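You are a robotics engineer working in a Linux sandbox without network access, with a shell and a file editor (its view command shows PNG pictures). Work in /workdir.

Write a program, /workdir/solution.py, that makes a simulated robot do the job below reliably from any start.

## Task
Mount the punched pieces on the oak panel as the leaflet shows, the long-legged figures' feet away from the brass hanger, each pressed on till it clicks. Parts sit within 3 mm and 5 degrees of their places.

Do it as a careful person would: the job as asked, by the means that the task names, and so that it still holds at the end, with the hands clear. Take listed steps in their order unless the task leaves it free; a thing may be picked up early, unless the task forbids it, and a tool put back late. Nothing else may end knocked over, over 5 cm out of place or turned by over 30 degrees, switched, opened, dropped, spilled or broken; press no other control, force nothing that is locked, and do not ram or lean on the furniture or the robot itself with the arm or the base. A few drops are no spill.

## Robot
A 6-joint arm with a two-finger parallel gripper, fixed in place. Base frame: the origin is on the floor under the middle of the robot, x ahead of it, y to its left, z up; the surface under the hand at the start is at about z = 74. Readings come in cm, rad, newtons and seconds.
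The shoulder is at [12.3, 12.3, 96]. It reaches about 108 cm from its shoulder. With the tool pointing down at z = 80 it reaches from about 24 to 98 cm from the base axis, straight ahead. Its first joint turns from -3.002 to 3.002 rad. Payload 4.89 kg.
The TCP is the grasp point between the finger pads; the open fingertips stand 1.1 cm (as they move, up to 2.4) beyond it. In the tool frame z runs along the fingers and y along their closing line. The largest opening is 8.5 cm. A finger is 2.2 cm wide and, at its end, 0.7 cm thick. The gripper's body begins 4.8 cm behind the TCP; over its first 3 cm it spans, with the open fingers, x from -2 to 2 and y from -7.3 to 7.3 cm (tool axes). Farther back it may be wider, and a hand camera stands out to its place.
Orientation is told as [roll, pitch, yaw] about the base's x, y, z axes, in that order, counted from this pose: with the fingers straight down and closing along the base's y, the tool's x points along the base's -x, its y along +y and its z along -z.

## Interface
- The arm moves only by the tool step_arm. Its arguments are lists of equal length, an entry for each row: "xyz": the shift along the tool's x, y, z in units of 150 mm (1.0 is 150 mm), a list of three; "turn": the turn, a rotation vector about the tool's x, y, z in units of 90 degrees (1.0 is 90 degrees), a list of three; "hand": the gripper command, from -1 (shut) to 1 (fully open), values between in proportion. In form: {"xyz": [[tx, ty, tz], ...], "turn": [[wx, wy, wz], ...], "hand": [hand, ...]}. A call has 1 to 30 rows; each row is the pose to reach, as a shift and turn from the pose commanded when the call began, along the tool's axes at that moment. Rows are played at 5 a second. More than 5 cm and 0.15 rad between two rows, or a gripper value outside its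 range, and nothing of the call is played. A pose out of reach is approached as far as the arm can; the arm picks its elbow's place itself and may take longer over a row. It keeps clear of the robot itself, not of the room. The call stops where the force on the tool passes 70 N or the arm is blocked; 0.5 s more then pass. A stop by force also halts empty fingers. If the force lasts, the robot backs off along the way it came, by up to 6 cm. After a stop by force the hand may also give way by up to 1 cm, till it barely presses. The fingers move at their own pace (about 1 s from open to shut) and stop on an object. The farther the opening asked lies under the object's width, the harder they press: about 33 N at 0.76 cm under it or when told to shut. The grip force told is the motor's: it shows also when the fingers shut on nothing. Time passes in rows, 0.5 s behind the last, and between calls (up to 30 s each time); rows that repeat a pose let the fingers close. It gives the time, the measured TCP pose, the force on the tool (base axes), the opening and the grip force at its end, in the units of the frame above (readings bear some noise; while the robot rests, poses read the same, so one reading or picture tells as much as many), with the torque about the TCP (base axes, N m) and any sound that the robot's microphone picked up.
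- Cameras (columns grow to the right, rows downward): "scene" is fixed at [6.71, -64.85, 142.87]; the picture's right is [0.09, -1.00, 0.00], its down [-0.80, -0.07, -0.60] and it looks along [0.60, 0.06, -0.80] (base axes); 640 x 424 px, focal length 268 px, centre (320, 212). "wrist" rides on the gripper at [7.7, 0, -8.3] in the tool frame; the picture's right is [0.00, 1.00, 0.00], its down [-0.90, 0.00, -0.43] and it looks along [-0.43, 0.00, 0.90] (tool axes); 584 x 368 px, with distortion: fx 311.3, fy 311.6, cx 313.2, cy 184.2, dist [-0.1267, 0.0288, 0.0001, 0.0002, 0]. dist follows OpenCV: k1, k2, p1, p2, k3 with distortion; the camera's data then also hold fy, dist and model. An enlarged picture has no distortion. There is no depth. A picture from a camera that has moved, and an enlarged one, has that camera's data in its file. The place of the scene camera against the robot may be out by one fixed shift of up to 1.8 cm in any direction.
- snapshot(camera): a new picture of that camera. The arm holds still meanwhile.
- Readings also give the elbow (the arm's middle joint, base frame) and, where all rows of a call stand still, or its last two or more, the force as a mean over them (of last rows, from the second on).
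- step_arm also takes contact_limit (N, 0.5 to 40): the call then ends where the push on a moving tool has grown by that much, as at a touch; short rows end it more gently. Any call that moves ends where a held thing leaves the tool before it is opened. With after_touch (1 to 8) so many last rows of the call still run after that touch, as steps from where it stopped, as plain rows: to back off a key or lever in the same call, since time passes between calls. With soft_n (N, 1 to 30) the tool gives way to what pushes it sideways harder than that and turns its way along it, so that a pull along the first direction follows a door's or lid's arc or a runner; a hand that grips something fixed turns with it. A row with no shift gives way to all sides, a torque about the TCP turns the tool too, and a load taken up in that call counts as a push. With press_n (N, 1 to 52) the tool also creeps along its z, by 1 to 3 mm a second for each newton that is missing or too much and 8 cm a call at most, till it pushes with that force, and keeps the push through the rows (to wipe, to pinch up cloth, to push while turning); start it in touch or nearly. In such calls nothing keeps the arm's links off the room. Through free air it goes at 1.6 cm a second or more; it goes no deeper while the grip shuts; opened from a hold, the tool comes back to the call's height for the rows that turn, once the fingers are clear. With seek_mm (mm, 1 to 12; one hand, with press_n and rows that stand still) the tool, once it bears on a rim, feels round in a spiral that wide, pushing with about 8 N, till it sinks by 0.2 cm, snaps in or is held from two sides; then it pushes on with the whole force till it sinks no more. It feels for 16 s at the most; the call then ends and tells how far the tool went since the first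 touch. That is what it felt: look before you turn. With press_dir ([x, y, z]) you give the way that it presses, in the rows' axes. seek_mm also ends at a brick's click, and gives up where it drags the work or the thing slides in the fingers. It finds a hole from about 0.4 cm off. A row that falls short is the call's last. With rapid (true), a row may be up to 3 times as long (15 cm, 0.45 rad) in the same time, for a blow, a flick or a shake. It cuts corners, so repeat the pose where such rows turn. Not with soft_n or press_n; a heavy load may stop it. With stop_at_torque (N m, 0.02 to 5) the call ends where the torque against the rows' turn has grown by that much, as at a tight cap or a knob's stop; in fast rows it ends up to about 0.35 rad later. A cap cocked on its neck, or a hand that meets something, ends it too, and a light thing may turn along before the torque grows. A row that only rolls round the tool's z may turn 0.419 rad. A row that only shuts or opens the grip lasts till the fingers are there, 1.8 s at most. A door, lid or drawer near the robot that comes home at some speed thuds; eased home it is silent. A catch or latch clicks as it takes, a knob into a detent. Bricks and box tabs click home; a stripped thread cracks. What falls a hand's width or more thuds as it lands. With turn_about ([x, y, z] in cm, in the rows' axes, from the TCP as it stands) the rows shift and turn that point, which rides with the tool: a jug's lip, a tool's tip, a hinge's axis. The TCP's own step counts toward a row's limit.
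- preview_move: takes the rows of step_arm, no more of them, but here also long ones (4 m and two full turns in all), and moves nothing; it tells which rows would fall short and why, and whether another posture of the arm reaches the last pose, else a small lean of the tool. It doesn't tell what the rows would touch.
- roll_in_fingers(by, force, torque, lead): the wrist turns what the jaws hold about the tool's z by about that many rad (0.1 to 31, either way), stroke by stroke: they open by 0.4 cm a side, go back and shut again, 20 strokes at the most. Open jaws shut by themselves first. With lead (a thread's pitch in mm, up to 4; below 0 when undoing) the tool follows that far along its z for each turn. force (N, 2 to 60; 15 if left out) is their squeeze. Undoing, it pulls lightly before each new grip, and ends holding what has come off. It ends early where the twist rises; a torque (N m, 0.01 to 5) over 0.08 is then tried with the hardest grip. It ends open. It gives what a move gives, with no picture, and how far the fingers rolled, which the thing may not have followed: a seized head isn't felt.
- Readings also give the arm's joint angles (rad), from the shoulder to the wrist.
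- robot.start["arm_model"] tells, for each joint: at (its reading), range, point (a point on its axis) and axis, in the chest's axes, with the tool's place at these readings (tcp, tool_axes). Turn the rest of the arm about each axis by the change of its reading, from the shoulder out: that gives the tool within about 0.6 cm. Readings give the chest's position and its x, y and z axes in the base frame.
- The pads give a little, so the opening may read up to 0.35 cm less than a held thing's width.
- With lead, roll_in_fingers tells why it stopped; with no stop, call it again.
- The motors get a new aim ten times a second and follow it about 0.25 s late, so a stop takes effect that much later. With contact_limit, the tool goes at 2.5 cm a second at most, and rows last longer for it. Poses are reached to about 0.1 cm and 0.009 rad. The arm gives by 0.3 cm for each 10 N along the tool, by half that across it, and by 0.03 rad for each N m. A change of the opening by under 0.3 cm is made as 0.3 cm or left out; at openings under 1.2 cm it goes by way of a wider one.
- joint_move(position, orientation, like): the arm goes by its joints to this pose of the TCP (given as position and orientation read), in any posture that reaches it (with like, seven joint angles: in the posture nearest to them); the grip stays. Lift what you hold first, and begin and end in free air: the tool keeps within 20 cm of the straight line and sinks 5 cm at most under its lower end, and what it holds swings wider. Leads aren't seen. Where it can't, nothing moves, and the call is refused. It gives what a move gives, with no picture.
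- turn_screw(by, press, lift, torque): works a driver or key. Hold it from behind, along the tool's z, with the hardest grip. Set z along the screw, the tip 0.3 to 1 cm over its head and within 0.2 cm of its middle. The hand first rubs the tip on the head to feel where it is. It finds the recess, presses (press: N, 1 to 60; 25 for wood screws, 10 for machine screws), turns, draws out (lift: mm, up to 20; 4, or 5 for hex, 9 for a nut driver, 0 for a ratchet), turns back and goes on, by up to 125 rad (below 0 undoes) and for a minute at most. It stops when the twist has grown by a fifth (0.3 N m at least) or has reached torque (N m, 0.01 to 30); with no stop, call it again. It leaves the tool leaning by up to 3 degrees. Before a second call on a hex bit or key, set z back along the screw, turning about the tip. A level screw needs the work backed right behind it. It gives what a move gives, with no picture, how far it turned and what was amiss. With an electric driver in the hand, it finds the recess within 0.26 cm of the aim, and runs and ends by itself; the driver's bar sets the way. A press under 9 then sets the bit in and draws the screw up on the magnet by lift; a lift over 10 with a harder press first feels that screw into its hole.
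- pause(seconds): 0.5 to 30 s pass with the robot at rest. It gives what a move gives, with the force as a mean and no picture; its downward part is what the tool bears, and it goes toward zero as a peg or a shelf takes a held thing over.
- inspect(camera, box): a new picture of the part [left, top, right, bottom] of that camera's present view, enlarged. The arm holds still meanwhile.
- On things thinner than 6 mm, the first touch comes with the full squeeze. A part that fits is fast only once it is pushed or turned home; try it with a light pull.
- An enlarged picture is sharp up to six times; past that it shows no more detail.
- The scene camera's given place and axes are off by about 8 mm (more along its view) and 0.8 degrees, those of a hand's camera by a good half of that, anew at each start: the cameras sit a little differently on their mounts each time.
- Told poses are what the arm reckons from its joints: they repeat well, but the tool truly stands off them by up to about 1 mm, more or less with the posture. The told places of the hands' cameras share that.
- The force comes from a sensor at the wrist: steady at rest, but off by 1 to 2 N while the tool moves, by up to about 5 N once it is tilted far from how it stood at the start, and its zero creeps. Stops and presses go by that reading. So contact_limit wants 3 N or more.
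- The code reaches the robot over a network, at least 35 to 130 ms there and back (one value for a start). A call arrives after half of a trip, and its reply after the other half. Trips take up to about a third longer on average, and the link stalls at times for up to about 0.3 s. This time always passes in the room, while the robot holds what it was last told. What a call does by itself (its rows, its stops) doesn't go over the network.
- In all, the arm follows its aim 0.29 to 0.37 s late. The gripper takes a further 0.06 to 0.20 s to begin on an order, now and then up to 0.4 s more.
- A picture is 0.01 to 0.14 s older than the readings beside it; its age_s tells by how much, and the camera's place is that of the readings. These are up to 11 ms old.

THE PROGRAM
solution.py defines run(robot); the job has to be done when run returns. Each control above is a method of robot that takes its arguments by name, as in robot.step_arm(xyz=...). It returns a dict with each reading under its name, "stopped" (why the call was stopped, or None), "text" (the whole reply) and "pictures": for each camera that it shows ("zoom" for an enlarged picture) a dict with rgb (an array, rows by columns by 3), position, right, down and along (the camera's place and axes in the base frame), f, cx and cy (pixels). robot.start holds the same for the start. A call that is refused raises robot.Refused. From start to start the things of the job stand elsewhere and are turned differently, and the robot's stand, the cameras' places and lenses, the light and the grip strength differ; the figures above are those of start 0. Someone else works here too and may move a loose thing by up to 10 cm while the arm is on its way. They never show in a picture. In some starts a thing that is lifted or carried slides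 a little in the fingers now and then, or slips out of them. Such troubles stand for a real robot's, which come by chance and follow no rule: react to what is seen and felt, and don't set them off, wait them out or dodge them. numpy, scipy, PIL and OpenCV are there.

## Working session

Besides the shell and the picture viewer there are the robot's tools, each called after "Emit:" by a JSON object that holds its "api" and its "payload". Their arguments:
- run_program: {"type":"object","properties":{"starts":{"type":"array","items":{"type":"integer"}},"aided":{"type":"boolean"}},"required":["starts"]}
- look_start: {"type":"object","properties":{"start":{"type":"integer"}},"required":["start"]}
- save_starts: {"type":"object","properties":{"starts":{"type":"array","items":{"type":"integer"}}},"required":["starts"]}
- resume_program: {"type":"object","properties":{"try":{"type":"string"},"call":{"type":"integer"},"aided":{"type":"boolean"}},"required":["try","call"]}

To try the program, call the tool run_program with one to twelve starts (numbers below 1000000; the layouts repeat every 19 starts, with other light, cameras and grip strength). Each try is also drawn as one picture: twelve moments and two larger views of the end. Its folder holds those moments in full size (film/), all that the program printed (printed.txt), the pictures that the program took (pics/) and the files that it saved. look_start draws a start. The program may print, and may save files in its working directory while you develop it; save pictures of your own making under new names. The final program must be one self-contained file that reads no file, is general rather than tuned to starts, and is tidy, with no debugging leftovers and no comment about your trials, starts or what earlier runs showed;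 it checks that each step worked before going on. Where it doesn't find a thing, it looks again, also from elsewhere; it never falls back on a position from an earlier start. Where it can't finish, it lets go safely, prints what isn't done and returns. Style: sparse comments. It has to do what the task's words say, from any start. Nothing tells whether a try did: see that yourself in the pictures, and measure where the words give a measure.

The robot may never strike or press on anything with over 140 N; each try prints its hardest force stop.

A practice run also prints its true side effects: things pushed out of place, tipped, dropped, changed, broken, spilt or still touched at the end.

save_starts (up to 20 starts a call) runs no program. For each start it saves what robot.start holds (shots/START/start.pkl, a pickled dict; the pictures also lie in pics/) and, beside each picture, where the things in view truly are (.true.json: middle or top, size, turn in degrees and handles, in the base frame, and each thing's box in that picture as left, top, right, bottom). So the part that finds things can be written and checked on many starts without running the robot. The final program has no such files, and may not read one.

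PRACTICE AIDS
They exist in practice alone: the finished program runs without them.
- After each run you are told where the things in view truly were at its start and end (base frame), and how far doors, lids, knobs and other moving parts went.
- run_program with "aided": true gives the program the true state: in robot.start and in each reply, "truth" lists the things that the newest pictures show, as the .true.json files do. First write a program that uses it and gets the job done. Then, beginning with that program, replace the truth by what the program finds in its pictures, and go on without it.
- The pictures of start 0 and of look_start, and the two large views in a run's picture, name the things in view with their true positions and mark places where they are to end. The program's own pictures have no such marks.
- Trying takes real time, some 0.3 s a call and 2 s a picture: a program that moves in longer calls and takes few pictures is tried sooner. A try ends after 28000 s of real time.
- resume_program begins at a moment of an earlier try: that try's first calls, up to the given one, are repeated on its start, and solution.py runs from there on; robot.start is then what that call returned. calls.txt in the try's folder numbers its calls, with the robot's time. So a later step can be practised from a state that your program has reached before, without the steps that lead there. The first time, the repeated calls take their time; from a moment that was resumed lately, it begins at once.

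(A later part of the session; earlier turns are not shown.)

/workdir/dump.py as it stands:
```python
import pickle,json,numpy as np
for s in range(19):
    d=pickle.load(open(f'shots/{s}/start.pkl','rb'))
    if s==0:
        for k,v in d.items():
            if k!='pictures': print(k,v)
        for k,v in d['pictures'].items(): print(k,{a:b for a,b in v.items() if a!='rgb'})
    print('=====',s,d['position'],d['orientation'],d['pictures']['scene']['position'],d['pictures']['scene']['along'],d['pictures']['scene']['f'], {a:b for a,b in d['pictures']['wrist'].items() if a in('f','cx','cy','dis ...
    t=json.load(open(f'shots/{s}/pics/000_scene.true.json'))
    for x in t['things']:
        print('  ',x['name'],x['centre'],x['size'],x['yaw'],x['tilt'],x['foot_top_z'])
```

View /workdir/pics/m0.png

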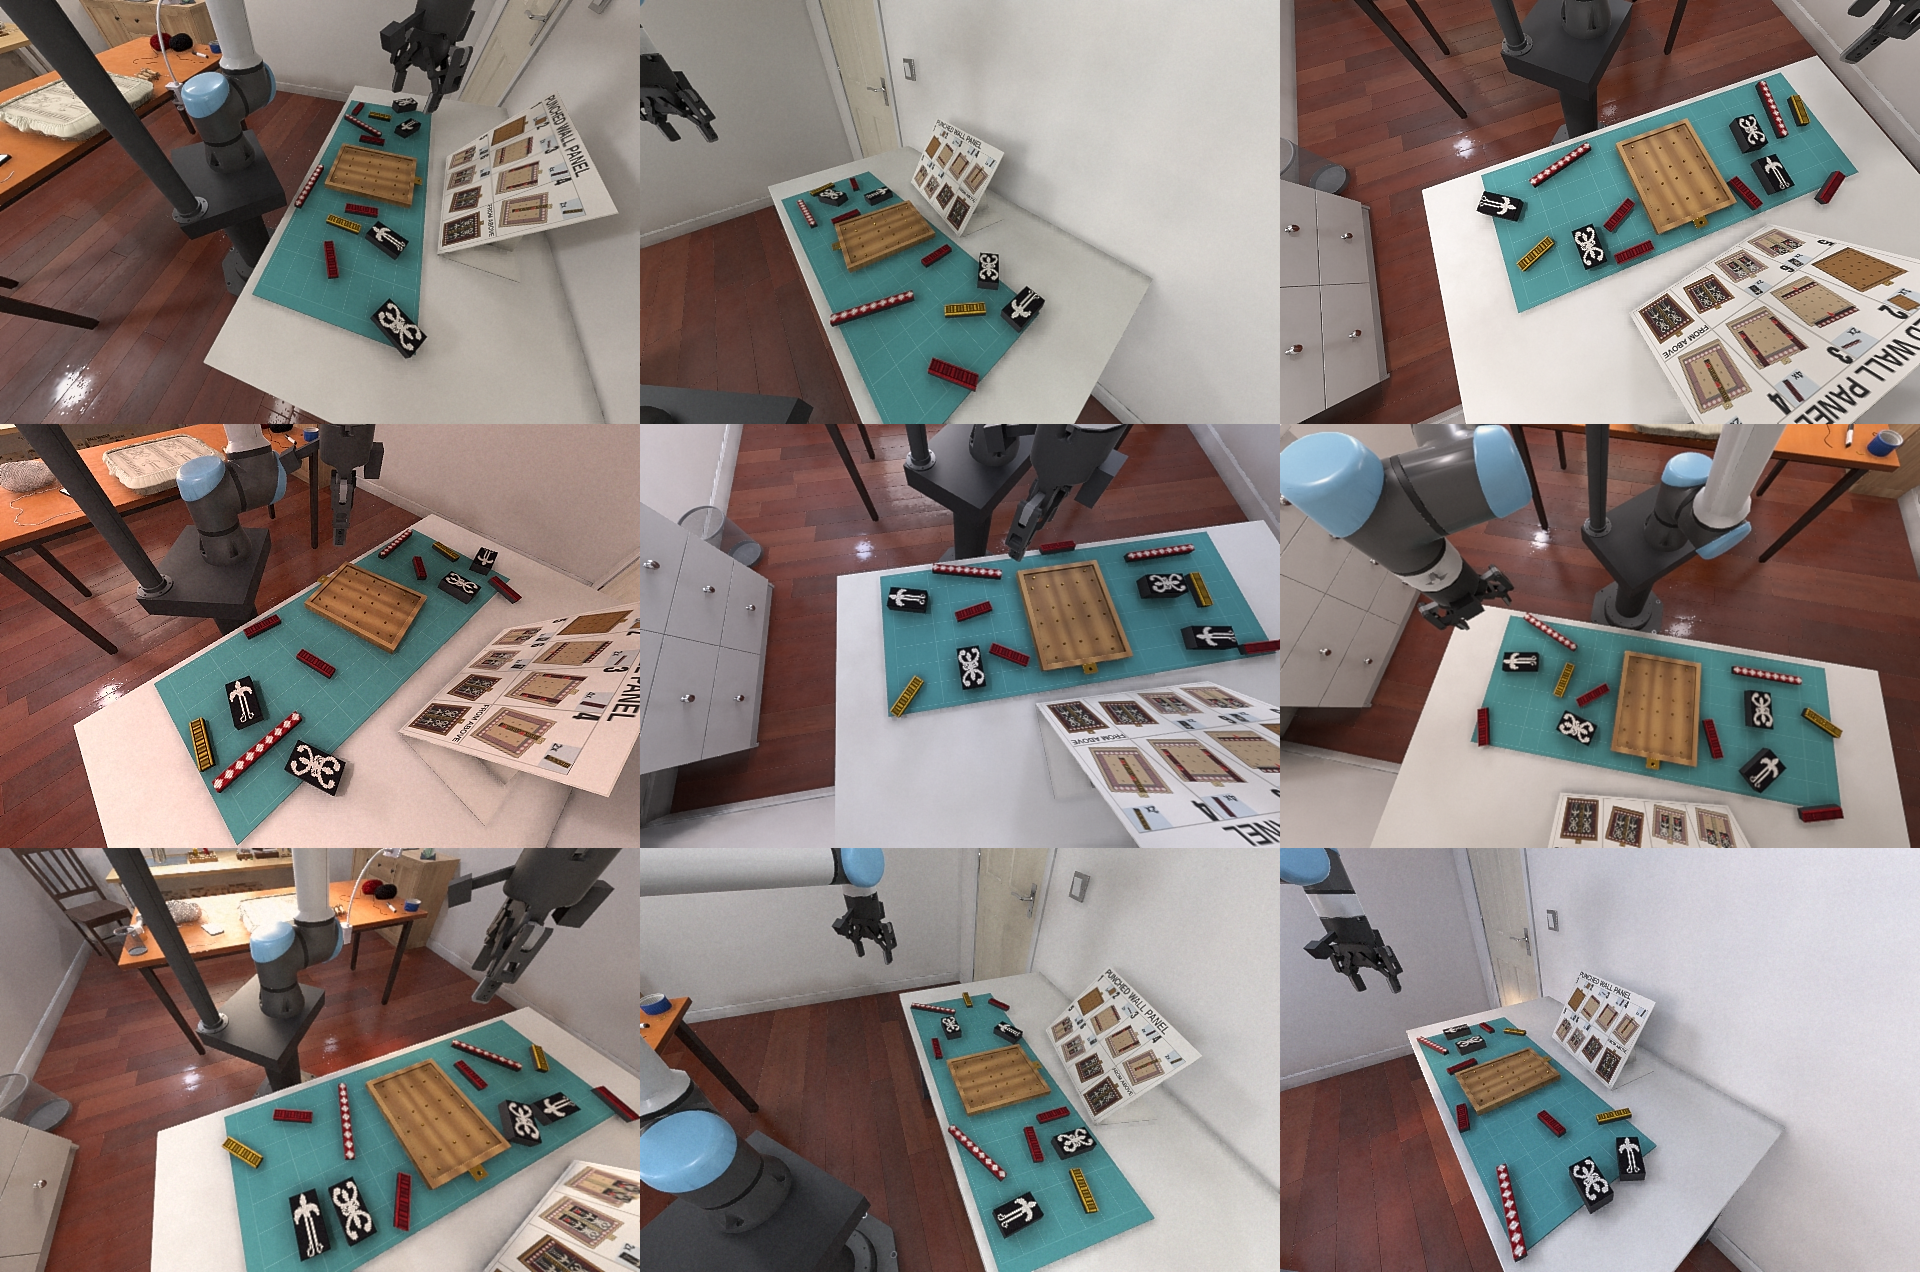

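View /workdir/pics/m1.png

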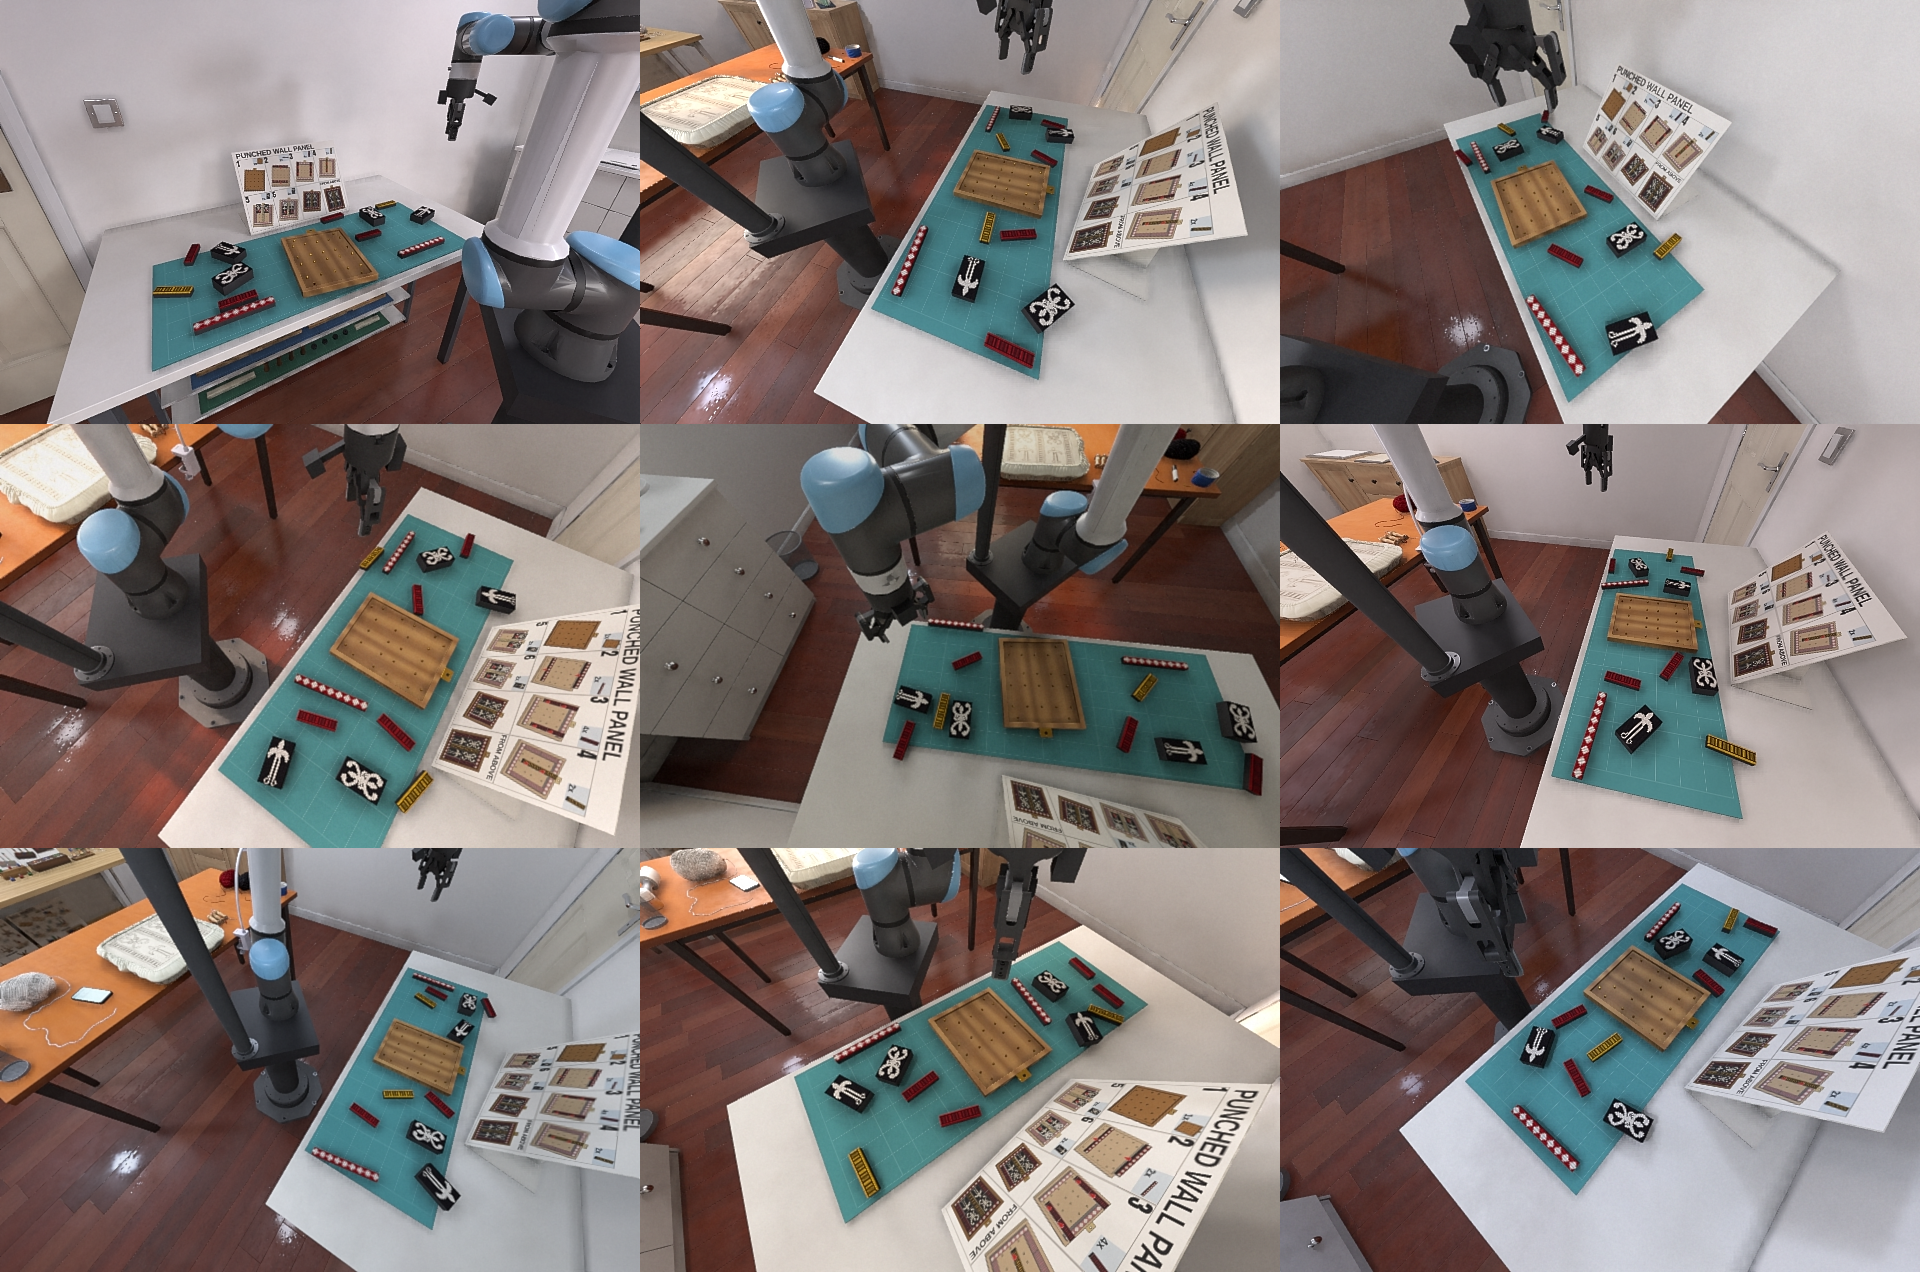

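```bash
cd /workdir; python3 dump.py | tail -n +146 | sed -e 's/\[2.5, 9.5, 1.8\]//; s/\[5.4, 9.5, 3..\]//; s/\[18.8, 2.2, 1.8\]//; s/{.*}//; s/ figure block//; s/ ladder strip//'
```

```text
===== 8 [60.61, 4.09, 108.93] [0.0, -0.002, -0.002] [  6.77 -49.13 143.1 ] [ 0.621   0.3071 -0.7212] 274.7 
   oak panel [64.9, -34.1, 75.7] [21.8, 29.1, 2.3] -135.0 0 [74.6, 76.9]
   diamond border [86.9, 3.6, 75.5]  103.0 0 [74.6, 76.4]
   diamond border [38.3, -37.9, 75.5]  -109.0 0 [74.6, 76.4]
   red [67.1, -9.7, 75.5]  130.0 0 [74.6, 76.4]
   red [102.6, -19.4, 75.5]  167.0 0 [74.6, 76.4]
   red [47.1, -50.6, 75.5]  123.0 0 [74.6, 76.4]
   red [58.4, -53.1, 75.5]  -135.0 0 [74.6, 76.4]
   yellow [99.6, -6.1, 75.5]  128.0 0 [74.6, 76.4]
   yellow [41.1, -64.2, 75.5]  124.0 0 [74.6, 76.4]
   horned [78.7, -9.1, 76.3]  -45.0 0 [74.6, 78.0]
   horned [51.6, -59.8, 76.3]  45.0 0 [74.6, 78.0]
   long-legged [86.4, -29.3, 76.1]  -14.0 0 [74.6, 77.6]
   long-legged [29.0, -52.2, 76.1]  -129.0 0 [74.6, 77.6]
===== 9 [62.42, -4.01, 106.84] [0.0, -0.002, 0.0] [  7.32 -64.77 127.52] [ 0.8163  0.0792 -0.5722] 253.9 
   oak panel [70.9, -28.3, 75.7] [21.8, 29.1, 2.3] -135.0 0 [74.6, 76.9]
   diamond border [85.9, 9.7, 75.5]  -117.0 0 [74.6, 76.4]
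   diamond border [30.5, -43.8, 75.5]  -147.0 0 [74.6, 76.4]
   red [74.0, -9.4, 75.5]  -127.0 0 [74.6, 76.4]
   red [102.9, -4.3, 75.5]  142.0 0 [74.6, 76.4]
   red [52.2, -46.5, 75.5]  -39.0 0 [74.6, 76.4]
   red [51.6, -22.2, 75.5]  -56.0 0 [74.6, 76.4]
   yellow [100.7, -17.9, 75.5]  -9.0 0 [74.6, 76.4]
   yellow [56.5, -63.0, 75.5]  -157.0 0 [74.6, 76.4]
   horned [86.7, -5.9, 76.3]  -133.0 0 [74.6, 78.0]
   horned [36.4, -59.0, 76.3]  127.0 0 [74.6, 78.0]
   long-legged [96.6, 5.5, 76.1]  44.0 0 [74.6, 77.6]
   long-legged [43.5, -67.2, 76.1]  -81.0 0 [74.6, 77.6]
   teal project board [69.7, -27.1, 74.3] [96.0, 37.0, 0.6] -135.0 0 [74.0, 74.6]
===== 10 [27.55, -45.0, 109.78] [0.0, 0.0, 0.0] [ 40.72  47.6  127.8 ] [ 0.2547 -0.8424 -0.4749] 280.0 
   oak panel [59.7, -19.3, 75.7] [21.8, 29.1, 2.3] -144.0 0 [74.6, 76.9]
   diamond border [72.9, 9.1, 75.5]  -135.0 0 [74.6, 76.4]
   diamond border [30.5, -33.3, 75.5]  -135.0 0 [74.6, 76.4]
   red [74.8, 5.1, 75.5]  -45.0 0 [74.6, 76.4]
   red [99.2, -7.7, 75.5]  25.0 0 [74.6, 76.4]
   red [63.5, -43.7, 75.5]  139.0 0 [74.6, 76.4]
   red [48.2, -35.4, 75.5]  133.0 0 [74.6, 76.4]
   yellow [92.7, 7.4, 75.5]  -71.0 0 [74.6, 76.4]
   yellow [44.8, -61.3, 75.5]  -45.0 0 [74.6, 76.4]
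   horned [80.3, -1.2, 76.3]  -22.0 0 [74.6, 78.0]
   horned [48.9, -48.2, 76.3]  45.0 0 [74.6, 78.0]
   long-legged [88.2, -11.0, 76.1]  82.0 0 [74.6, 77.6]
   long-legged [30.1, -55.3, 76.1]  152.0 0 [74.6, 77.6]
===== 11 [57.83, -19.88, 107.88] [-0.002, 0.0, 0.0] [ 22.72 -63.45 126.88] [ 0.2523  0.5446 -0.7998] 214.5 
   oak panel [58.5, -26.0, 75.7] [21.8, 29.1, 2.3] -135.0 0 [74.6, 76.9]
   diamond border [73.8, 8.8, 75.5]  46.0 0 [74.6, 76.4]
   diamond border [22.3, -38.3, 75.5]  50.0 0 [74.6, 76.4]
   red [93.5, -6.4, 75.5]  -148.0 0 [74.6, 76.4]
   red [76.8, -21.7, 75.5]  -162.0 0 [74.6, 76.4]
   red [33.8, -65.3, 75.5]  -138.0 0 [74.6, 76.4]
   red [50.4, -44.2, 75.5]  -111.0 0 [74.6, 76.4]
   yellow [68.6, -7.2, 75.5]  -14.0 0 [74.6, 76.4]
   yellow [44.2, -38.7, 75.5]  -42.0 0 [74.6, 76.4]
   horned [86.1, 6.6, 76.3]  55.0 0 [74.6, 78.0]
   horned [45.4, -62.4, 76.3]  97.0 0 [74.6, 78.0]
   long-legged [90.2, -13.9, 76.1]  -122.0 0 [74.6, 77.6]
   long-legged [33.0, -49.3, 76.1]  137.0 0 [74.6, 77.6]
   teal project board [57.3, -24.8, 74.3] [96.0, 37.0, 0.6] -135.0 0 [74.0, 74.6]
===== 12 [56.54, -30.8, 108.93] [0.0, 0.0, 0.0] [ 23.67 -49.67 126.87] [ 0.5848  0.1163 -0.8028] 214.5 
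   oak panel [62.4, -21.8, 75.7] [21.8, 29.1, 2.3] -50.0 0 [74.6, 76.9]
   diamond border [76.4, 5.6, 75.5]  -135.0 0 [74.6, 76.4]
   diamond border [27.7, -39.5, 75.5]  -126.0 0 [74.6, 76.4]
   red [74.8, 11.3, 75.5]  146.0 0 [74.6, 76.4]
   red [107.6, -8.3, 75.5]  103.0 9 [74.0, 76.9]
   red [67.4, -41.0, 75.5]  162.0 0 [74.6, 76.4]
   red [45.0, -36.8, 75.5]  164.0 0 [74.6, 76.4]
   yellow [94.5, 3.9, 75.5]  -29.0 0 [74.6, 76.4]
   yellow [53.0, -62.8, 75.5]  -126.0 7 [74.0, 76.9]
   horned [81.4, -3.6, 76.3]  -133.0 0 [74.6, 78.0]
   horned [52.4, -51.7, 76.3]  45.0 0 [74.6, 78.0]
   long-legged [93.9, -15.6, 76.1]  -18.0 0 [74.6, 77.6]
   long-legged [30.7, -55.4, 76.1]  -151.0 0 [74.6, 77.6]
   teal project board [64.4, -24.8, 74.3] [96.0, 37.0, 0.6] -135.0 0 [74.0, 74.6]
   panel leaflet [83.1, -51.4, 87.3] [42.0, 19.3, 26.5] -134.0 0 [74.0, 100.5]
===== 13 [54.94, -9.5, 107.11] [0.0, 0.0, 0.002] [ 40.24 -48.81 142.58] [ 0.0842  0.4207 -0.9033] 279.2 
   oak panel [65.6, -26.0, 75.7] [21.8, 29.1, 2.3] -135.0 0 [74.6, 76.9]
   diamond border [76.4, 5.6, 75.5]  -135.0 0 [74.6, 76.4]
   diamond border [45.7, -33.8, 75.5]  146.0 0 [74.6, 76.4]
   red [76.0, -12.4, 75.5]  -17.0 0 [74.6, 76.4]
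   red [98.7, 3.8, 75.5]  143.0 0 [74.6, 76.4]
   red [41.2, -39.7, 75.5]  62.0 0 [74.6, 76.4]
   red [58.5, -45.8, 75.5]  -147.0 0 [74.6, 76.4]
   yellow [67.4, 4.8, 75.4]  128.0 19 [74.0, 76.9]
   yellow [58.8, -58.2, 75.3]  -61.0 10 [74.0, 76.6]
   horned [85.9, -0.1, 76.3]  96.0 0 [74.6, 78.0]
   horned [47.9, -53.7, 76.3]  -132.0 0 [74.6, 78.0]
   long-legged [97.6, -17.1, 76.1]  60.0 0 [74.6, 77.6]
   long-legged [30.9, -46.7, 76.1]  -28.0 0 [74.6, 77.6]
   teal project board [64.4, -24.8, 74.3] [96.0, 37.0, 0.6] -135.0 0 [74.0, 74.6]
===== 14 [11.8, -58.07, 101.4] [-0.002, -0.002, 0.0] [ 38.97 -64.18 142.63] [-0.3617  0.2895 -0.8862] 229.7 
   oak panel [37.6, -34.2, 75.7] [21.8, 29.1, 2.3] -130.0 0 [74.6, 76.9]
   diamond border [55.5, -1.2, 75.5]  -135.0 0 [74.6, 76.4]
   diamond border [6.4, -40.9, 75.2]  -136.0 19 [74.0, 76.5]
   red [62.0, -25.4, 75.5]  17.0 0 [74.6, 76.4]
   red [87.0, -8.7, 75.5]  19.0 0 [74.6, 76.4]
   red [25.8, -73.4, 75.5]  -145.0 0 [74.6, 76.4]
   red [18.8, -46.0, 75.5]  -14.0 0 [74.6, 76.4]
   yellow [57.8, -10.4, 75.5]  3.0 0 [74.6, 76.4]
   yellow [26.0, -61.1, 75.5]  -141.0 0 [74.6, 76.4]
   horned [78.2, 0.0, 76.3]  34.0 0 [74.6, 78.0]
   horned [31.2, -58.4, 76.3]  45.0 0 [74.6, 78.0]
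   long-legged [72.5, -18.7, 76.1]  -45.0 0 [74.6, 77.6]
   long-legged [18.5, -65.6, 76.1]  -55.0 0 [74.6, 77.6]
===== 15 [55.4, 7.99, 104.91] [0.0, 0.0, 0.0] [  6.06 -63.46 127.01] [ 0.3707  0.5408 -0.7551] 214.5 
   oak panel [51.4, -33.1, 75.7] [21.8, 29.1, 2.3] -135.0 0 [74.6, 76.9]
   diamond border [55.9, -11.5, 75.5]  -27.0 0 [74.6, 76.4]
   diamond border [14.8, -50.3, 75.5]  -141.0 0 [74.6, 76.4]
   red [85.4, -20.4, 75.5]  -144.0 0 [74.6, 76.4]
   red [59.8, 2.3, 75.5]  -42.0 0 [74.6, 76.4]
   red [28.6, -44.3, 75.5]  -143.0 0 [74.6, 76.4]
   red [42.8, -48.6, 75.5]  -74.0 0 [74.6, 76.4]
   yellow [87.8, -5.3, 75.5]  -52.0 0 [74.6, 76.4]
   yellow [37.2, -70.5, 75.5]  33.0 0 [74.6, 76.4]
   horned [67.5, -6.0, 76.3]  161.0 0 [74.6, 78.0]
   horned [46.7, -55.5, 76.3]  136.0 0 [74.6, 78.0]
   long-legged [70.8, -24.8, 76.1]  -143.0 0 [74.6, 77.6]
   long-legged [23.7, -56.0, 76.1]  -86.0 0 [74.6, 77.6]
===== 16 [61.88, 9.42, 108.78] [-0.001, 0.0, 0.0] [  5.38 -63.58 142.71] [ 0.135   0.5    -0.8555] 214.5 
   oak panel [51.4, -33.1, 75.7] [21.8, 29.1, 2.3] -135.0 0 [74.6, 76.9]
   diamond border [76.3, 1.2, 75.5]  133.0 0 [74.6, 76.4]
   diamond border [13.1, -59.3, 75.5]  143.0 0 [74.6, 76.4]
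   red [73.8, -5.7, 75.5]  33.0 0 [74.6, 76.4]
   red [90.6, -18.9, 75.4]  -13.0 8 [74.0, 76.8]
   red [23.5, -47.8, 75.5]  -144.0 0 [74.6, 76.4]
   red [47.7, -51.0, 75.5]  -158.0 0 [74.6, 76.4]
   yellow [66.8, -8.4, 75.5]  -155.0 0 [74.6, 76.4]
   yellow [36.5, -44.5, 75.5]  75.0 0 [74.6, 76.4]
   horned [82.1, -15.6, 76.3]  138.0 0 [74.6, 78.0]
   horned [38.2, -58.8, 76.3]  45.0 0 [74.6, 78.0]
   long-legged [71.1, -27.3, 76.1]  118.0 0 [74.6, 77.6]
   long-legged [34.8, -70.6, 76.1]  -158.0 0 [74.6, 77.6]
===== 17 [39.9, -34.88, 106.47] [-0.003, 0.0, 0.002] [ 39.75 -63.73 126.62] [-0.0895  0.4476 -0.8898] 214.5 
   oak panel [40.8, -29.5, 75.7] [21.8, 29.1, 2.3] -135.0 0 [74.6, 76.9]
   diamond border [51.1, -13.4, 75.5]  125.0 0 [74.6, 76.4]
   diamond border [8.5, -36.3, 75.5]  46.0 0 [74.6, 76.4]
   red [74.2, -7.4, 75.5]  44.0 0 [74.6, 76.4]
   red [67.3, 3.8, 75.5]  39.0 0 [74.6, 76.4]
   red [25.9, -46.0, 75.5]  -39.0 0 [74.6, 76.4]
   red [36.8, -51.3, 75.5]  116.0 0 [74.6, 76.4]
   yellow [72.5, -15.1, 75.5]  71.0 0 [74.6, 76.4]
   yellow [19.4, -66.2, 75.5]  -133.0 0 [74.6, 76.4]
   horned [56.6, -7.1, 76.3]  -133.0 0 [74.6, 78.0]
   horned [18.2, -41.9, 76.3]  173.0 0 [74.6, 78.0]
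   long-legged [65.8, -21.6, 76.1]  22.0 0 [74.6, 77.6]
   long-legged [9.8, -51.1, 76.1]  74.0 0 [74.6, 77.6]
   teal project board [39.7, -28.4, 74.3] [96.0, 37.0, 0.6] -135.0 0 [74.0, 74.6]
   panel leaflet [57.0, -59.2, 87.3] [42.0, 19.3, 26.5] -128.0 0 [74.0, 100.5]
===== 18 [30.97, -39.96, 104.89] [0.0, 0.0, 0.0] [ 40.08 -64.01 126.48] [ 0.0261  0.3464 -0.9377] 214.5 
   oak panel [56.0, -29.0, 75.7] [21.8, 29.1, 2.3] -135.0 0 [74.6, 76.9]
   diamond border [64.8, -0.6, 75.5]  48.0 0 [74.6, 76.4]
   diamond border [27.7, -63.1, 75.5]  135.0 0 [74.6, 76.4]
   red [73.3, -25.5, 75.5]  -148.0 0 [74.6, 76.4]
   red [94.8, -5.7, 75.5]  52.0 0 [74.6, 76.4]
   red [34.0, -33.3, 75.5]  117.0 0 [74.6, 76.4]
   red [35.2, -50.2, 75.5]  26.0 0 [74.6, 76.4]
   yellow [86.5, -1.9, 75.5]  148.0 0 [74.6, 76.4]
   yellow [42.6, -42.9, 75.5]  -56.0 0 [74.6, 76.4]
   horned [65.8, -11.2, 76.3]  114.0 0 [74.6, 78.0]
   horned [46.1, -61.0, 76.3]  -124.0 0 [74.6, 78.0]
   long-legged [79.2, -18.2, 76.1]  42.0 0 [74.6, 77.6]
   long-legged [26.0, -41.8, 76.1]  162.0 0 [74.6, 77.6]
   teal project board [54.8, -27.8, 74.3] [96.0, 37.0, 0.6] -135.0 0 [74.0, 74.6]
```

Emit:
{"api": "look_start", "payload": {"start": 6}}

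```text
clock: 0.0
position: [10.61, -57.72, 99.54]
orientation: [0.0, 0.0, -0.002]
wrist_force: [0.0, 0.0, 0.0]
torque: [0.0, 0.0, 0.0]
finger_gap: 8.5
finger_force: 0.0
joint angles: [-1.724, 0.227, 0.0, 1.7, 1.927, 1.571, -1.723]
elbow: [5.22, -9.6, 137.39]
chest position: [-0.01, -0.0, 95.99]
chest axes: [[1.0, -0.0002, 0.0], [0.0002, 1.0, 0.0], [0.0, 0.0, 1.0]]
pictures: runs/002_start6/pics/000_scene.png, runs/002_start6/pics/000_wrist.png
```

View /workdir/runs/002_start6/pics/000_scene.png

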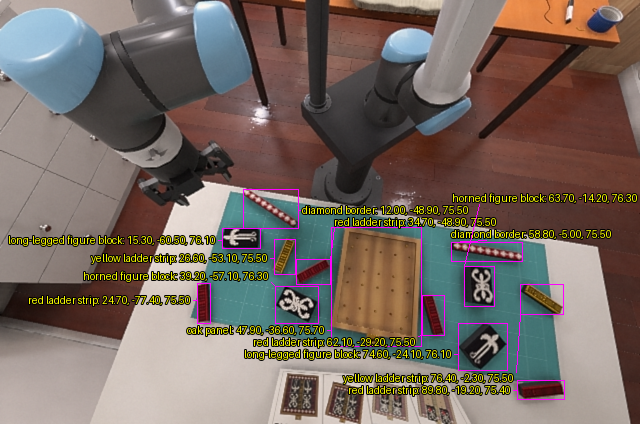

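```bash
cd /workdir; ls -R runs; cat shots/6/pics/000_wrist.true.json; cat shots/1/pics/000_scene.true.json | tail -c 600
```

```text
runs:
002_start6

runs/002_start6:
pics

runs/002_start6/pics:
000_scene.json
000_scene.png
000_wrist.json
000_wrist.png
{"time_s": 0.0, "things": [{"name": "oak panel", "centre": [47.9, -36.6, 75.7], "size": [21.8, 29.1, 2.3], "yaw": -135.0, "tilt": 0, "foot_top_z": [74.6, 76.9], "box": [339, 253, 547, 402]}, {"name": "diamond border", "centre": [58.8, -5.0, 75.5], "size": [18.8, 2.2, 1.8], "yaw": -135.0, "tilt": 0, "foot_top_z": [74.6, 76.4]}, {"name": "diamond border", "centre": [12.0, -48.9, 75.5], "size": [18.8, 2.2, 1.8], "yaw": -158.0, "tilt": 0, "foot_top_z": [74.6, 76.4], "box": [349, 42, 420, 207]}, {"name": "red ladder strip", "centre": [62.1, -29.2, 75.5], "size": [2.5, 9.5, 1.8], "yaw": -116.0, "tilt": 0, "foot_top_z": [74.6, 76.4]}, {"name": "red ladder strip", "centre": [89.8, -19.2, 75.4], "size": [2.5, 9.5, 1.8], "yaw": 152.0, "tilt": 12, "foot_top_z": [74.0, 76.8]}, {"name": "red ladder strip", "centre": [24.7, -77.4, 75.5], "size": [2.5, 9.5, 1.8], "yaw": 65.0, "tilt": 0, "foot_top_z": [74.6, 76.4], "box": [139, 195, 178, 263]}, {"name": "red ladder strip", "centre": [34.7, -48.9, 75.5], "size": [2.5, 9.5, 1.8], "yaw": 173.0, "tilt": 0, "foot_top_z": [74.6, 76.4], "box": [338, 273, 408, 301]}, {"name": "yellow ladder strip", "centre": [76.4, -2.3, 75.5], "size": [2.5, 9.5, 1.8], "yaw": -72.0, "tilt": 0, "foot_top_z": [74.6, 76.4]}, {"name": "yellow ladder strip", "centre": [26.6, -53.1, 75.5], "size": [2.5, 9.5, 1.8], "yaw": -145.0, "tilt": 0, "foot_top_z": [74.6, 76.4], "box": [310, 214, 384, 268]}, {"name": "horned figure block", "centre": [63.7, -14.2, 76.3], "size": [5.4, 9.5, 3.4], "yaw": -133.0, "tilt": 0, "foot_top_z":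 [74.6, 78.0]}, {"name": "horned figure block", "centre": [39.2, -57.1, 76.3], "size": [5.4, 9.5, 3.4], "yaw": 120.0, "tilt": 0, "foot_top_z": [74.6, 78.0], "box": [282, 280, 348, 348]}, {"name": "long-legged figure block", "centre": [74.6, -24.1, 76.1], "size": [5.4, 9.5, 3.0], "yaw": 0.0, "tilt": 0, "foot_top_z": [74.6, 77.6]}, {"name": "long-legged figure block", "centre": [15.3, -60.5, 76.1], "size": [5.4, 9.5, 3.0], "yaw": 145.0, "tilt": 0, "foot_top_z": [74.6, 77.6], "box": [231, 116, 333, 207]}]}"yaw": 104.0, "tilt": 0, "foot_top_z": [74.6, 77.6], "box": [394, 118, 422, 139]}, {"name": "long-legged figure block", "centre": [35.2, -45.9, 76.1], "size": [5.4, 9.5, 3.0], "yaw": 21.0, "tilt": 0, "foot_top_z": [74.6, 77.6], "box": [365, 221, 409, 260]}, {"name": "teal project board", "centre": [46.2, -22.3, 74.3], "size": [96.0, 37.0, 0.6], "yaw": -135.0, "tilt": 0, "foot_top_z": [74.0, 74.6], "box": [252, 100, 432, 355]}, {"name": "panel leaflet", "centre": [67.5, -47.8, 87.3], "size": [42.0, 19.3, 26.5], "yaw": -138.0, "tilt": 0, "foot_top_z": [74.0, 100.5], "box": [437, 90, 618, 283]}]}
```

```bash
cd /workdir; cat > lib0.py <<'E'
import numpy as np, cv2, pickle
from scipy.spatial.transform import Rotation as Rot
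R0=np.diag([-1.,1.,-1.])
def Rz(a): return Rot.from_euler('z',a).as_matrix()
def down(yaw,pitch=0.): return Rz(yaw)@Rot.from_euler('y',pitch).as_matrix()@R0
class Arm:
    def __init__(s,robot):
        s.r=robot; s.hand=1.; s.take(robot.start); s.cp=s.p.copy(); s.cR=s.R.copy()
    def take(s,d):
        s.d=d; s.p=np.array(d['position'],float); s.R=Rot.from_euler('xyz',d['orientation']).as_matrix()@R0
        return d
    def move(s,p,R=None,hand=None,step=4.,hold=0,**kw):
        p=np.array(p,float); R=s.cR if R is None else R
        if hand is not None: s.hand=hand
        while True:
            dp=s.cR.T@(p-s.cp); w=Rot.from_matrix(s.cR.T@R).as_rotvec()
            n=max(1,int(np.ceil(max(np.linalg.norm(dp)/step,np.linalg.norm(w)/0.14))))
            m=min(n,30-hold)
            f=[(i+1)/n for i in range(m)]; f+= [f[-1]]*hold
            d=s.take(s.r.step_arm(xyz=[(dp*a/15).tolist() for a in f],turn=[(w*a/(np.pi/2)).tolist() for a in f],hand=[s.hand]*len(f),**kw))
            if d['stopped'] or 'press_n' in kw:
                s.cp=s.p.copy(); s.cR=s.R.copy(); return d
            s.cp=s.cp+s.cR@dp*f[-1]; s.cR=s.cR@Rot.from_rotvec(w*f[-1]).as_matrix()
            if m==n: return d
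E
cat lib0.py > solution.py; cat >> solution.py <<'E'
def run(robot):
    a=Arm(robot)
    print(robot.start.get('truth'))
    out=[]
    d=a.move([47,-24,104],down(-0.83,-0.55),hold=2); print(d['text']); print(d.keys(), d['pictures'].keys())
    d=robot.snapshot(camera='wrist'); print(d['text']);out.append(d)
    for b in ([130,40,490,270],[130,40,320,160],[300,40,490,160],[130,140,320,260],[300,140,490,260]):
        d=robot.inspect(camera='wrist',box=b); print(d['text']); out.append(d)
        print({k:(v if k!='rgb' else v.shape) for k,v in d['pictures']['zoom'].items()})
    d=a.move([50,-26,96],down(-np.pi/4,0.44),hold=2); print(d['text'])
    d=robot.snapshot(camera='wrist');out.append(d)
    for b in ([0,0,584,368],[160,0,460,368],[160,0,460,190],[160,180,460,368]):
        d=robot.inspect(camera='wrist',box=b); print(d['text']); out.append(d)
        print({k:(v if k!='rgb' else v.shape) for k,v in d['pictures']['zoom'].items()})
    print(d.get('truth'))
    pickle.dump(out,open('out.pkl','wb'))
E
```

```text
(no output)
```

Emit:
{"api": "run_program", "payload": {"starts": [1], "aided": true}}

```text
start 1: the program ran to its end; ended at 7 s after 13 calls; force stops 0; side effects: none; picture: runs/003_start1/film.png
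truly, at the start (base frame, cm): oak panel middle [47.4, -23.5, 75.7], turned -135.0 degrees; diamond border middle [58.8, 2.8, 75.5], turned 106.0 degrees; diamond border middle [25.6, -18.5, 75.5], turned 42.0 degrees; red ladder strip middle [56.7, -7.4, 75.5], turned -135.0 degrees; red ladder strip middle [64.4, 15.0, 75.5], turned 126.0 degrees; red ladder strip middle [19.7, -44.1, 75.5], turned -20.0 degrees; red ladder strip middle [34.9, -34.4, 75.5], turned -128.0 degrees; yellow ladder strip middle [69.4, 5.4, 75.5], turned -139.0 degrees; yellow ladder strip middle [27.7, -36.4, 75.5], turned 40.0 degrees; horned figure block middle [83.9, 7.1, 76.3], turned 82.0 degrees; horned figure block middle [24.9, -63.8, 76.3], turned 14.0 degrees; long-legged figure block middle [73.8, -7.5, 76.1], turned 104.0 degrees; long-legged figure block middle [35.2, -45.9, 76.1], turned 21.0 degrees; teal project board middle [46.2, -22.3, 74.3], turned -135.0 degrees; panel leaflet middle [67.5, -47.8, 87.3], turned -138.0 degrees
truly, at the end (base frame, cm): oak panel middle [47.4, -23.5, 75.7], turned -135.0 degrees; diamond border middle [58.8, 2.8, 75.5], turned 106.0 degrees; diamond border middle [25.6, -18.5, 75.5], turned 42.0 degrees; red ladder strip middle [56.7, -7.4, 75.5], turned -135.0 degrees; red ladder strip middle [64.4, 15.0, 75.5], turned 126.0 degrees; red ladder strip middle [19.7, -44.1, 75.5], turned -20.0 degrees; red ladder strip middle [34.9, -34.4, 75.5], turned -128.0 degrees; yellow ladder strip middle [69.4, 5.4, 75.5], turned -139.0 degrees; yellow ladder strip middle [27.7, -36.4, 75.5], turned 40.0 degrees; horned figure block middle [83.9, 7.1, 76.3], turned 82.0 degrees; horned figure block middle [24.9, -63.8, 76.3], turned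 14.0 degrees; long-legged figure block middle [73.8, -7.5, 76.1], turned 104.0 degrees; long-legged figure block middle [35.2, -45.9, 76.1], turned 21.0 degrees; teal project board middle [46.2, -22.3, 74.3], turned -135.0 degrees; panel leaflet middle [67.5, -47.8, 87.3], turned -138.0 degrees
, -0.0037, -1.    ]), 'f': 561.9, 'cx': 298.6, 'cy': 360.0, 'age_s': 0.026, 'rgb': (372, 584, 3)}
1.81 times; it has an f, cx and cy of its own
{'position': array([ 47.67, -23.47, 106.84]), 'right': array([0.7073, 0.7069, 0.0026]), 'down': array([ 0.7068, -0.7073,  0.008 ]), 'along': array([ 0.0076, -0.0038, -1.    ]), 'f': 562.3, 'cx': 298.6, 'cy': 10.9, 'age_s': 0.036, 'rgb': (372, 584, 3)}
[{'name': 'oak panel', 'centre': [47.4, -23.5, 75.7], 'size': [21.8, 29.1, 2.3], 'yaw': -135.0, 'tilt': 0, 'foot_top_z': [74.6, 76.9]}, {'name': 'diamond border', 'centre': [58.8, 2.8, 75.5], 'size': [18.8, 2.2, 1.8], 'yaw': 106.0, 'tilt': 0, 'foot_top_z': [74.6, 76.4]}, {'name': 'diamond border', 'centre': [25.6, -18.5, 75.5], 'size': [18.8, 2.2, 1.8], 'yaw': 42.0, 'tilt': 0, 'foot_top_z': [74.6, 76.4]}, {'name': 'red ladder strip', 'centre': [56.7, -7.4, 75.5], 'size': [2.5, 9.5, 1.8], 'yaw': -135.0, 'tilt': 0, 'foot_top_z': [74.6, 76.4]}, {'name': 'red ladder strip', 'centre': [64.4, 15.0, 75.5], 'size': [2.5, 9.5, 1.8], 'yaw': 126.0, 'tilt': 0, 'foot_top_z': [74.6, 76.4]}, {'name': 'red ladder strip', 'centre': [19.7, -44.1, 75.5], 'size': [2.5, 9.5, 1.8], 'yaw': -20.0, 'tilt': 0, 'foot_top_z': [74.6, 76.4]}, {'name': 'red ladder strip', 'centre': [34.9, -34.4, 75.5], 'size': [2.5, 9.5, 1.8], 'yaw': -128.0, 'tilt': 0, 'foot_top_z': [74.6, 76.4]}, {'name': 'yellow ladder strip', 'centre': [69.4, 5.4, 75.5], 'size': [2.5, 9.5, 1.8], 'yaw': -139.0, 'tilt': 0, 'foot_top_z': [74.6, 76.4]}, {'name':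 'yellow ladder strip', 'centre': [27.7, -36.4, 75.5], 'size': [2.5, 9.5, 1.8], 'yaw': 40.0, 'tilt': 0, 'foot_top_z': [74.6, 76.4]}, {'name': 'horned figure block', 'centre': [83.9, 7.1, 76.3], 'size': [5.4, 9.5, 3.4], 'yaw': 82.0, 'tilt': 0, 'foot_top_z': [74.6, 78.0]}, {'name': 'horned figure block', 'centre': [24.9, -63.8, 76.3], 'size': [5.4, 9.5, 3.4], 'yaw': 14.0, 'tilt': 0, 'foot_top_z': [74.6, 78.0]}, {'name': 'long-legged figure block', 'centre': [73.8, -7.5, 76.1], 'size': [5.4, 9.5, 3.0], 'yaw': 104.0, 'tilt': 0, 'foot_top_z': [74.6, 77.6]}, {'name': 'long-legged figure block', 'centre': [35.2, -45.9, 76.1], 'size': [5.4, 9.5, 3.0], 'yaw': 21.0, 'tilt': 0, 'foot_top_z': [74.6, 77.6]}, {'name': 'teal project board', 'centre': [46.2, -22.3, 74.3], 'size': [96.0, 37.0, 0.6], 'yaw': -135.0, 'tilt': 0, 'foot_top_z': [74.0, 74.6]}, {'name': 'panel leaflet', 'centre': [67.5, -47.8, 87.3], 'size': [42.0, 19.3, 26.5], 'yaw': -138.0, 'tilt': 0, 'foot_top_z': [74.0, 100.5]}]
```

```bash
cd /workdir; ls -R runs/003_start1; cut -c1-400 runs/003_start1/printed.txt; cat runs/003_start1/calls.txt | cut -c1-200
```

```text
runs/003_start1:
calls.txt
film
film.png
out.pkl
pics
printed.txt
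solution.py

runs/003_start1/film:
00_0s.png
01_0s.png
02_0s.png
03_6s.png
04_6s.png
05_6s.png
06_6s.png
07_6s.png
08_6s.png
09_7s.png
10_7s.png
11_7s.png

runs/003_start1/pics:
000_scene.json
000_scene.png
000_wrist.json
000_wrist.png
002_wrist.json
002_wrist.png
003_zoom.json
003_zoom.png
004_zoom.json
004_zoom.png
005_zoom.json
005_zoom.png
006_zoom.json
006_zoom.png
007_zoom.json
007_zoom.png
010_wrist.json
010_wrist.png
011_zoom.json
011_zoom.png
012_zoom.json
012_zoom.png
013_zoom.json
013_zoom.png
014_zoom.json
014_zoom.png
[{'name': 'oak panel', 'centre': [47.4, -23.5, 75.7], 'size': [21.8, 29.1, 2.3], 'yaw': -135.0, 'tilt': 0, 'foot_top_z': [74.6, 76.9]}, {'name': 'diamond border', 'centre': [58.8, 2.8, 75.5], 'size': [18.8, 2.2, 1.8], 'yaw': 106.0, 'tilt': 0, 'foot_top_z': [74.6, 76.4]}, {'name': 'diamond border', 'centre': [25.6, -18.5, 75.5], 'size': [18.8, 2.2, 1.8], 'yaw': 42.0, 'tilt': 0, 'foot_top_z': [74.6,
clock: 2.7
position: [47.02, -23.96, 104.03]
orientation: [-0.002, -0.553, -0.826]
wrist_force: [-1.5, 0.6, 0.2]
mean force: [-1.33, 0.3, 0.38]
torque: [-0.06, -0.19, 0.04]
finger_gap: 8.52
finger_force: 0.1
joint angles: [-0.81, -0.25, 0.0, 2.293, 2.597, 1.581, 0.014]
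elbow: [-0.72, 8.11, 137.19]
joints allow a turn about the tool's z of: [2.967, -2.967]
chest position: [0.0, -0.02, 96.0]
chest axes: [[1.0, 0.0, 0.0], [0.0, 1.0, 0.0], [0.0, 0.0, 1.0]]
dict_keys(['stopped', 'text', 'clock', 'position', 'orientation', 'wrist_force', 'mean force', 'torque', 'finger_gap', 'finger_force', 'joint angles', 'elbow', "joints allow a turn about the tool's z of", 'chest position', 'chest axes', 'truth', 'pictures']) dict_keys([])
taken
1.51 times; it has an f, cx and cy of its own
{'position': array([ 39.8 , -15.87, 107.12]), 'right': array([ 0.7362,  0.6768, -0.0025]), 'down': array([ 0.3672, -0.3964,  0.8414]), 'along': array([ 0.5685, -0.6203, -0.5405]), 'f': 470.2, 'cx': 297.7, 'cy': 234.7, 'age_s': 0.022, 'rgb': (372, 584, 3)}
2.85 times; it has an f, cx and cy of its own
{'position': array([ 39.8 , -15.87, 107.12]), 'right': array([ 0.7361,  0.6769, -0.0025]), 'down': array([ 0.3673, -0.3964,  0.8414]), 'along': array([ 0.5686, -0.6202, -0.5405]), 'f': 885.9, 'cx': 562.4, 'cy': 440.9, 'age_s': 0.019, 'rgb': (372, 584, 3)}
2.86 times; it has an f, cx and cy of its own
{'position': array([ 39.8 , -15.87, 107.12]), 'right': array([ 0.7361,  0.6769, -0.0025]), 'down': array([ 0.3673, -0.3964,  0.8414]), 'along': array([ 0.5686, -0.6202, -0.5405]), 'f': 890.0, 'cx': 40.5, 'cy': 441.3, 'age_s': 0.043, 'rgb': (372, 584, 3)}
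2.92 times; it has an f, cx and cy of its own
{'position': array([ 39.8 , -15.87, 107.12]), 'right': array([ 0.7361,  0.6769, -0.0025]), 'down': array([ 0.3674, -0.3964,  0.8414]), 'along': array([ 0.5686, -0.6202, -0.5405]), 'f': 909.0, 'cx': 564.0, 'cy': 137.1, 'age_s': 0.043, 'rgb': (372, 584, 3)}
2.93 times; it has an f, cx and cy of its own
{'position': array([ 39.8 , -15.87, 107.12]), 'right': array([ 0.7361,  0.6769, -0.0025]), 'down': array([ 0.3674, -0.3964,  0.8414]), 'along': array([ 0.5686, -0.6202, -0.5405]), 'f': 913.5, 'cx': 39.0, 'cy': 137.2, 'age_s': 0.02, 'rgb': (372, 584, 3)}
clock: 6.1
position: [49.97, -25.95, 96.01]
orientation: [0.004, 0.438, -0.784]
wrist_force: [0.8, -0.4, 0.0]
mean force: [0.74, 0.01, 0.16]
torque: [0.07, 0.1, 0.04]
finger_gap: 8.52
finger_force: 0.1
joint angles: [-0.798, 0.333, 0.0, 1.602, 1.497, 1.573, -0.012]
elbow: [16.2, -9.51, 136.2]
joints allow a turn about the tool's z of: [2.967, -2.967]
chest position: [0.0, -0.02, 96.0]
chest axes: [[1.0, 0.0, 0.0], [0.0, 1.0, 0.0], [0.0, 0.0, 1.0]]
0.87 times; it has an f, cx and cy of its own
{'position': array([ 47.67, -23.47, 106.84]), 'right': array([0.7074, 0.7068, 0.0027]), 'down': array([ 0.7067, -0.7074,  0.0078]), 'along': array([ 0.0075, -0.0036, -1.    ]), 'f': 270.9, 'cx': 315.5, 'cy': 186.3, 'age_s': 0.029, 'rgb': (372, 584, 3)}
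0.94 times; it has an f, cx and cy of its own
{'position': array([ 47.67, -23.47, 106.84]), 'right': array([0.7074, 0.7068, 0.0027]), 'down': array([ 0.7067, -0.7074,  0.0079]), 'along': array([ 0.0075, -0.0036, -1.    ]), 'f': 291.8, 'cx': 295.4, 'cy': 186.3, 'age_s': 0.049, 'rgb': (372, 584, 3)}
1.81 times; it has an f, cx and cy of its own
{'position': array([ 47.67, -23.47, 106.84]), 'right': array([0.7073, 0.7069, 0.0026]), 'down': array([ 0.7067, -0.7073,  0.0079]), 'along': array([ 0.0075, -0.0037, -1.    ]), 'f': 561.9, 'cx': 298.6, 'cy': 360.0, 'age_s': 0.026, 'rgb': (372, 584, 3)}
1.81 times; it has an f, cx and cy of its own
{'position': array([ 47.67, -23.47, 106.84]), 'right': array([0.7073, 0.7069, 0.0026]), 'down': array([ 0.7068, -0.7073,  0.008 ]), 'along': array([ 0.0076, -0.0038, -1.    ]), 'f': 562.3, 'cx': 298.6, 'cy': 10.9, 'age_s': 0.036, 'rgb': (372, 584, 3)}
[{'name': 'oak panel', 'centre': [47.4, -23.5, 75.7], 'size': [21.8, 29.1, 2.3], 'yaw': -135.0, 'tilt': 0, 'foot_top_z': [74.6, 76.9]}, {'name': 'diamond border', 'centre': [58.8, 2.8, 75.5], 'size': [18.8, 2.2, 1.8], 'yaw': 106.0, 'tilt': 0, 'foot_top_z': [74.6, 76.4]}, {'name': 'diamond border', 'centre': [25.6, -18.5, 75.5], 'size': [18.8, 2.2, 1.8], 'yaw': 42.0, 'tilt': 0, 'foot_top_z': [74.6,
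1 2.7 s step_arm
2 2.8 s snapshot
3 2.9 s inspect
4 3.1 s inspect
5 3.2 s inspect
6 3.3 s inspect
7 3.4 s inspect
8 6.1 s step_arm
9 6.2 s snapshot
10 6.3 s inspect
11 6.4 s inspect
12 6.5 s inspect
13 6.6 s inspect
```

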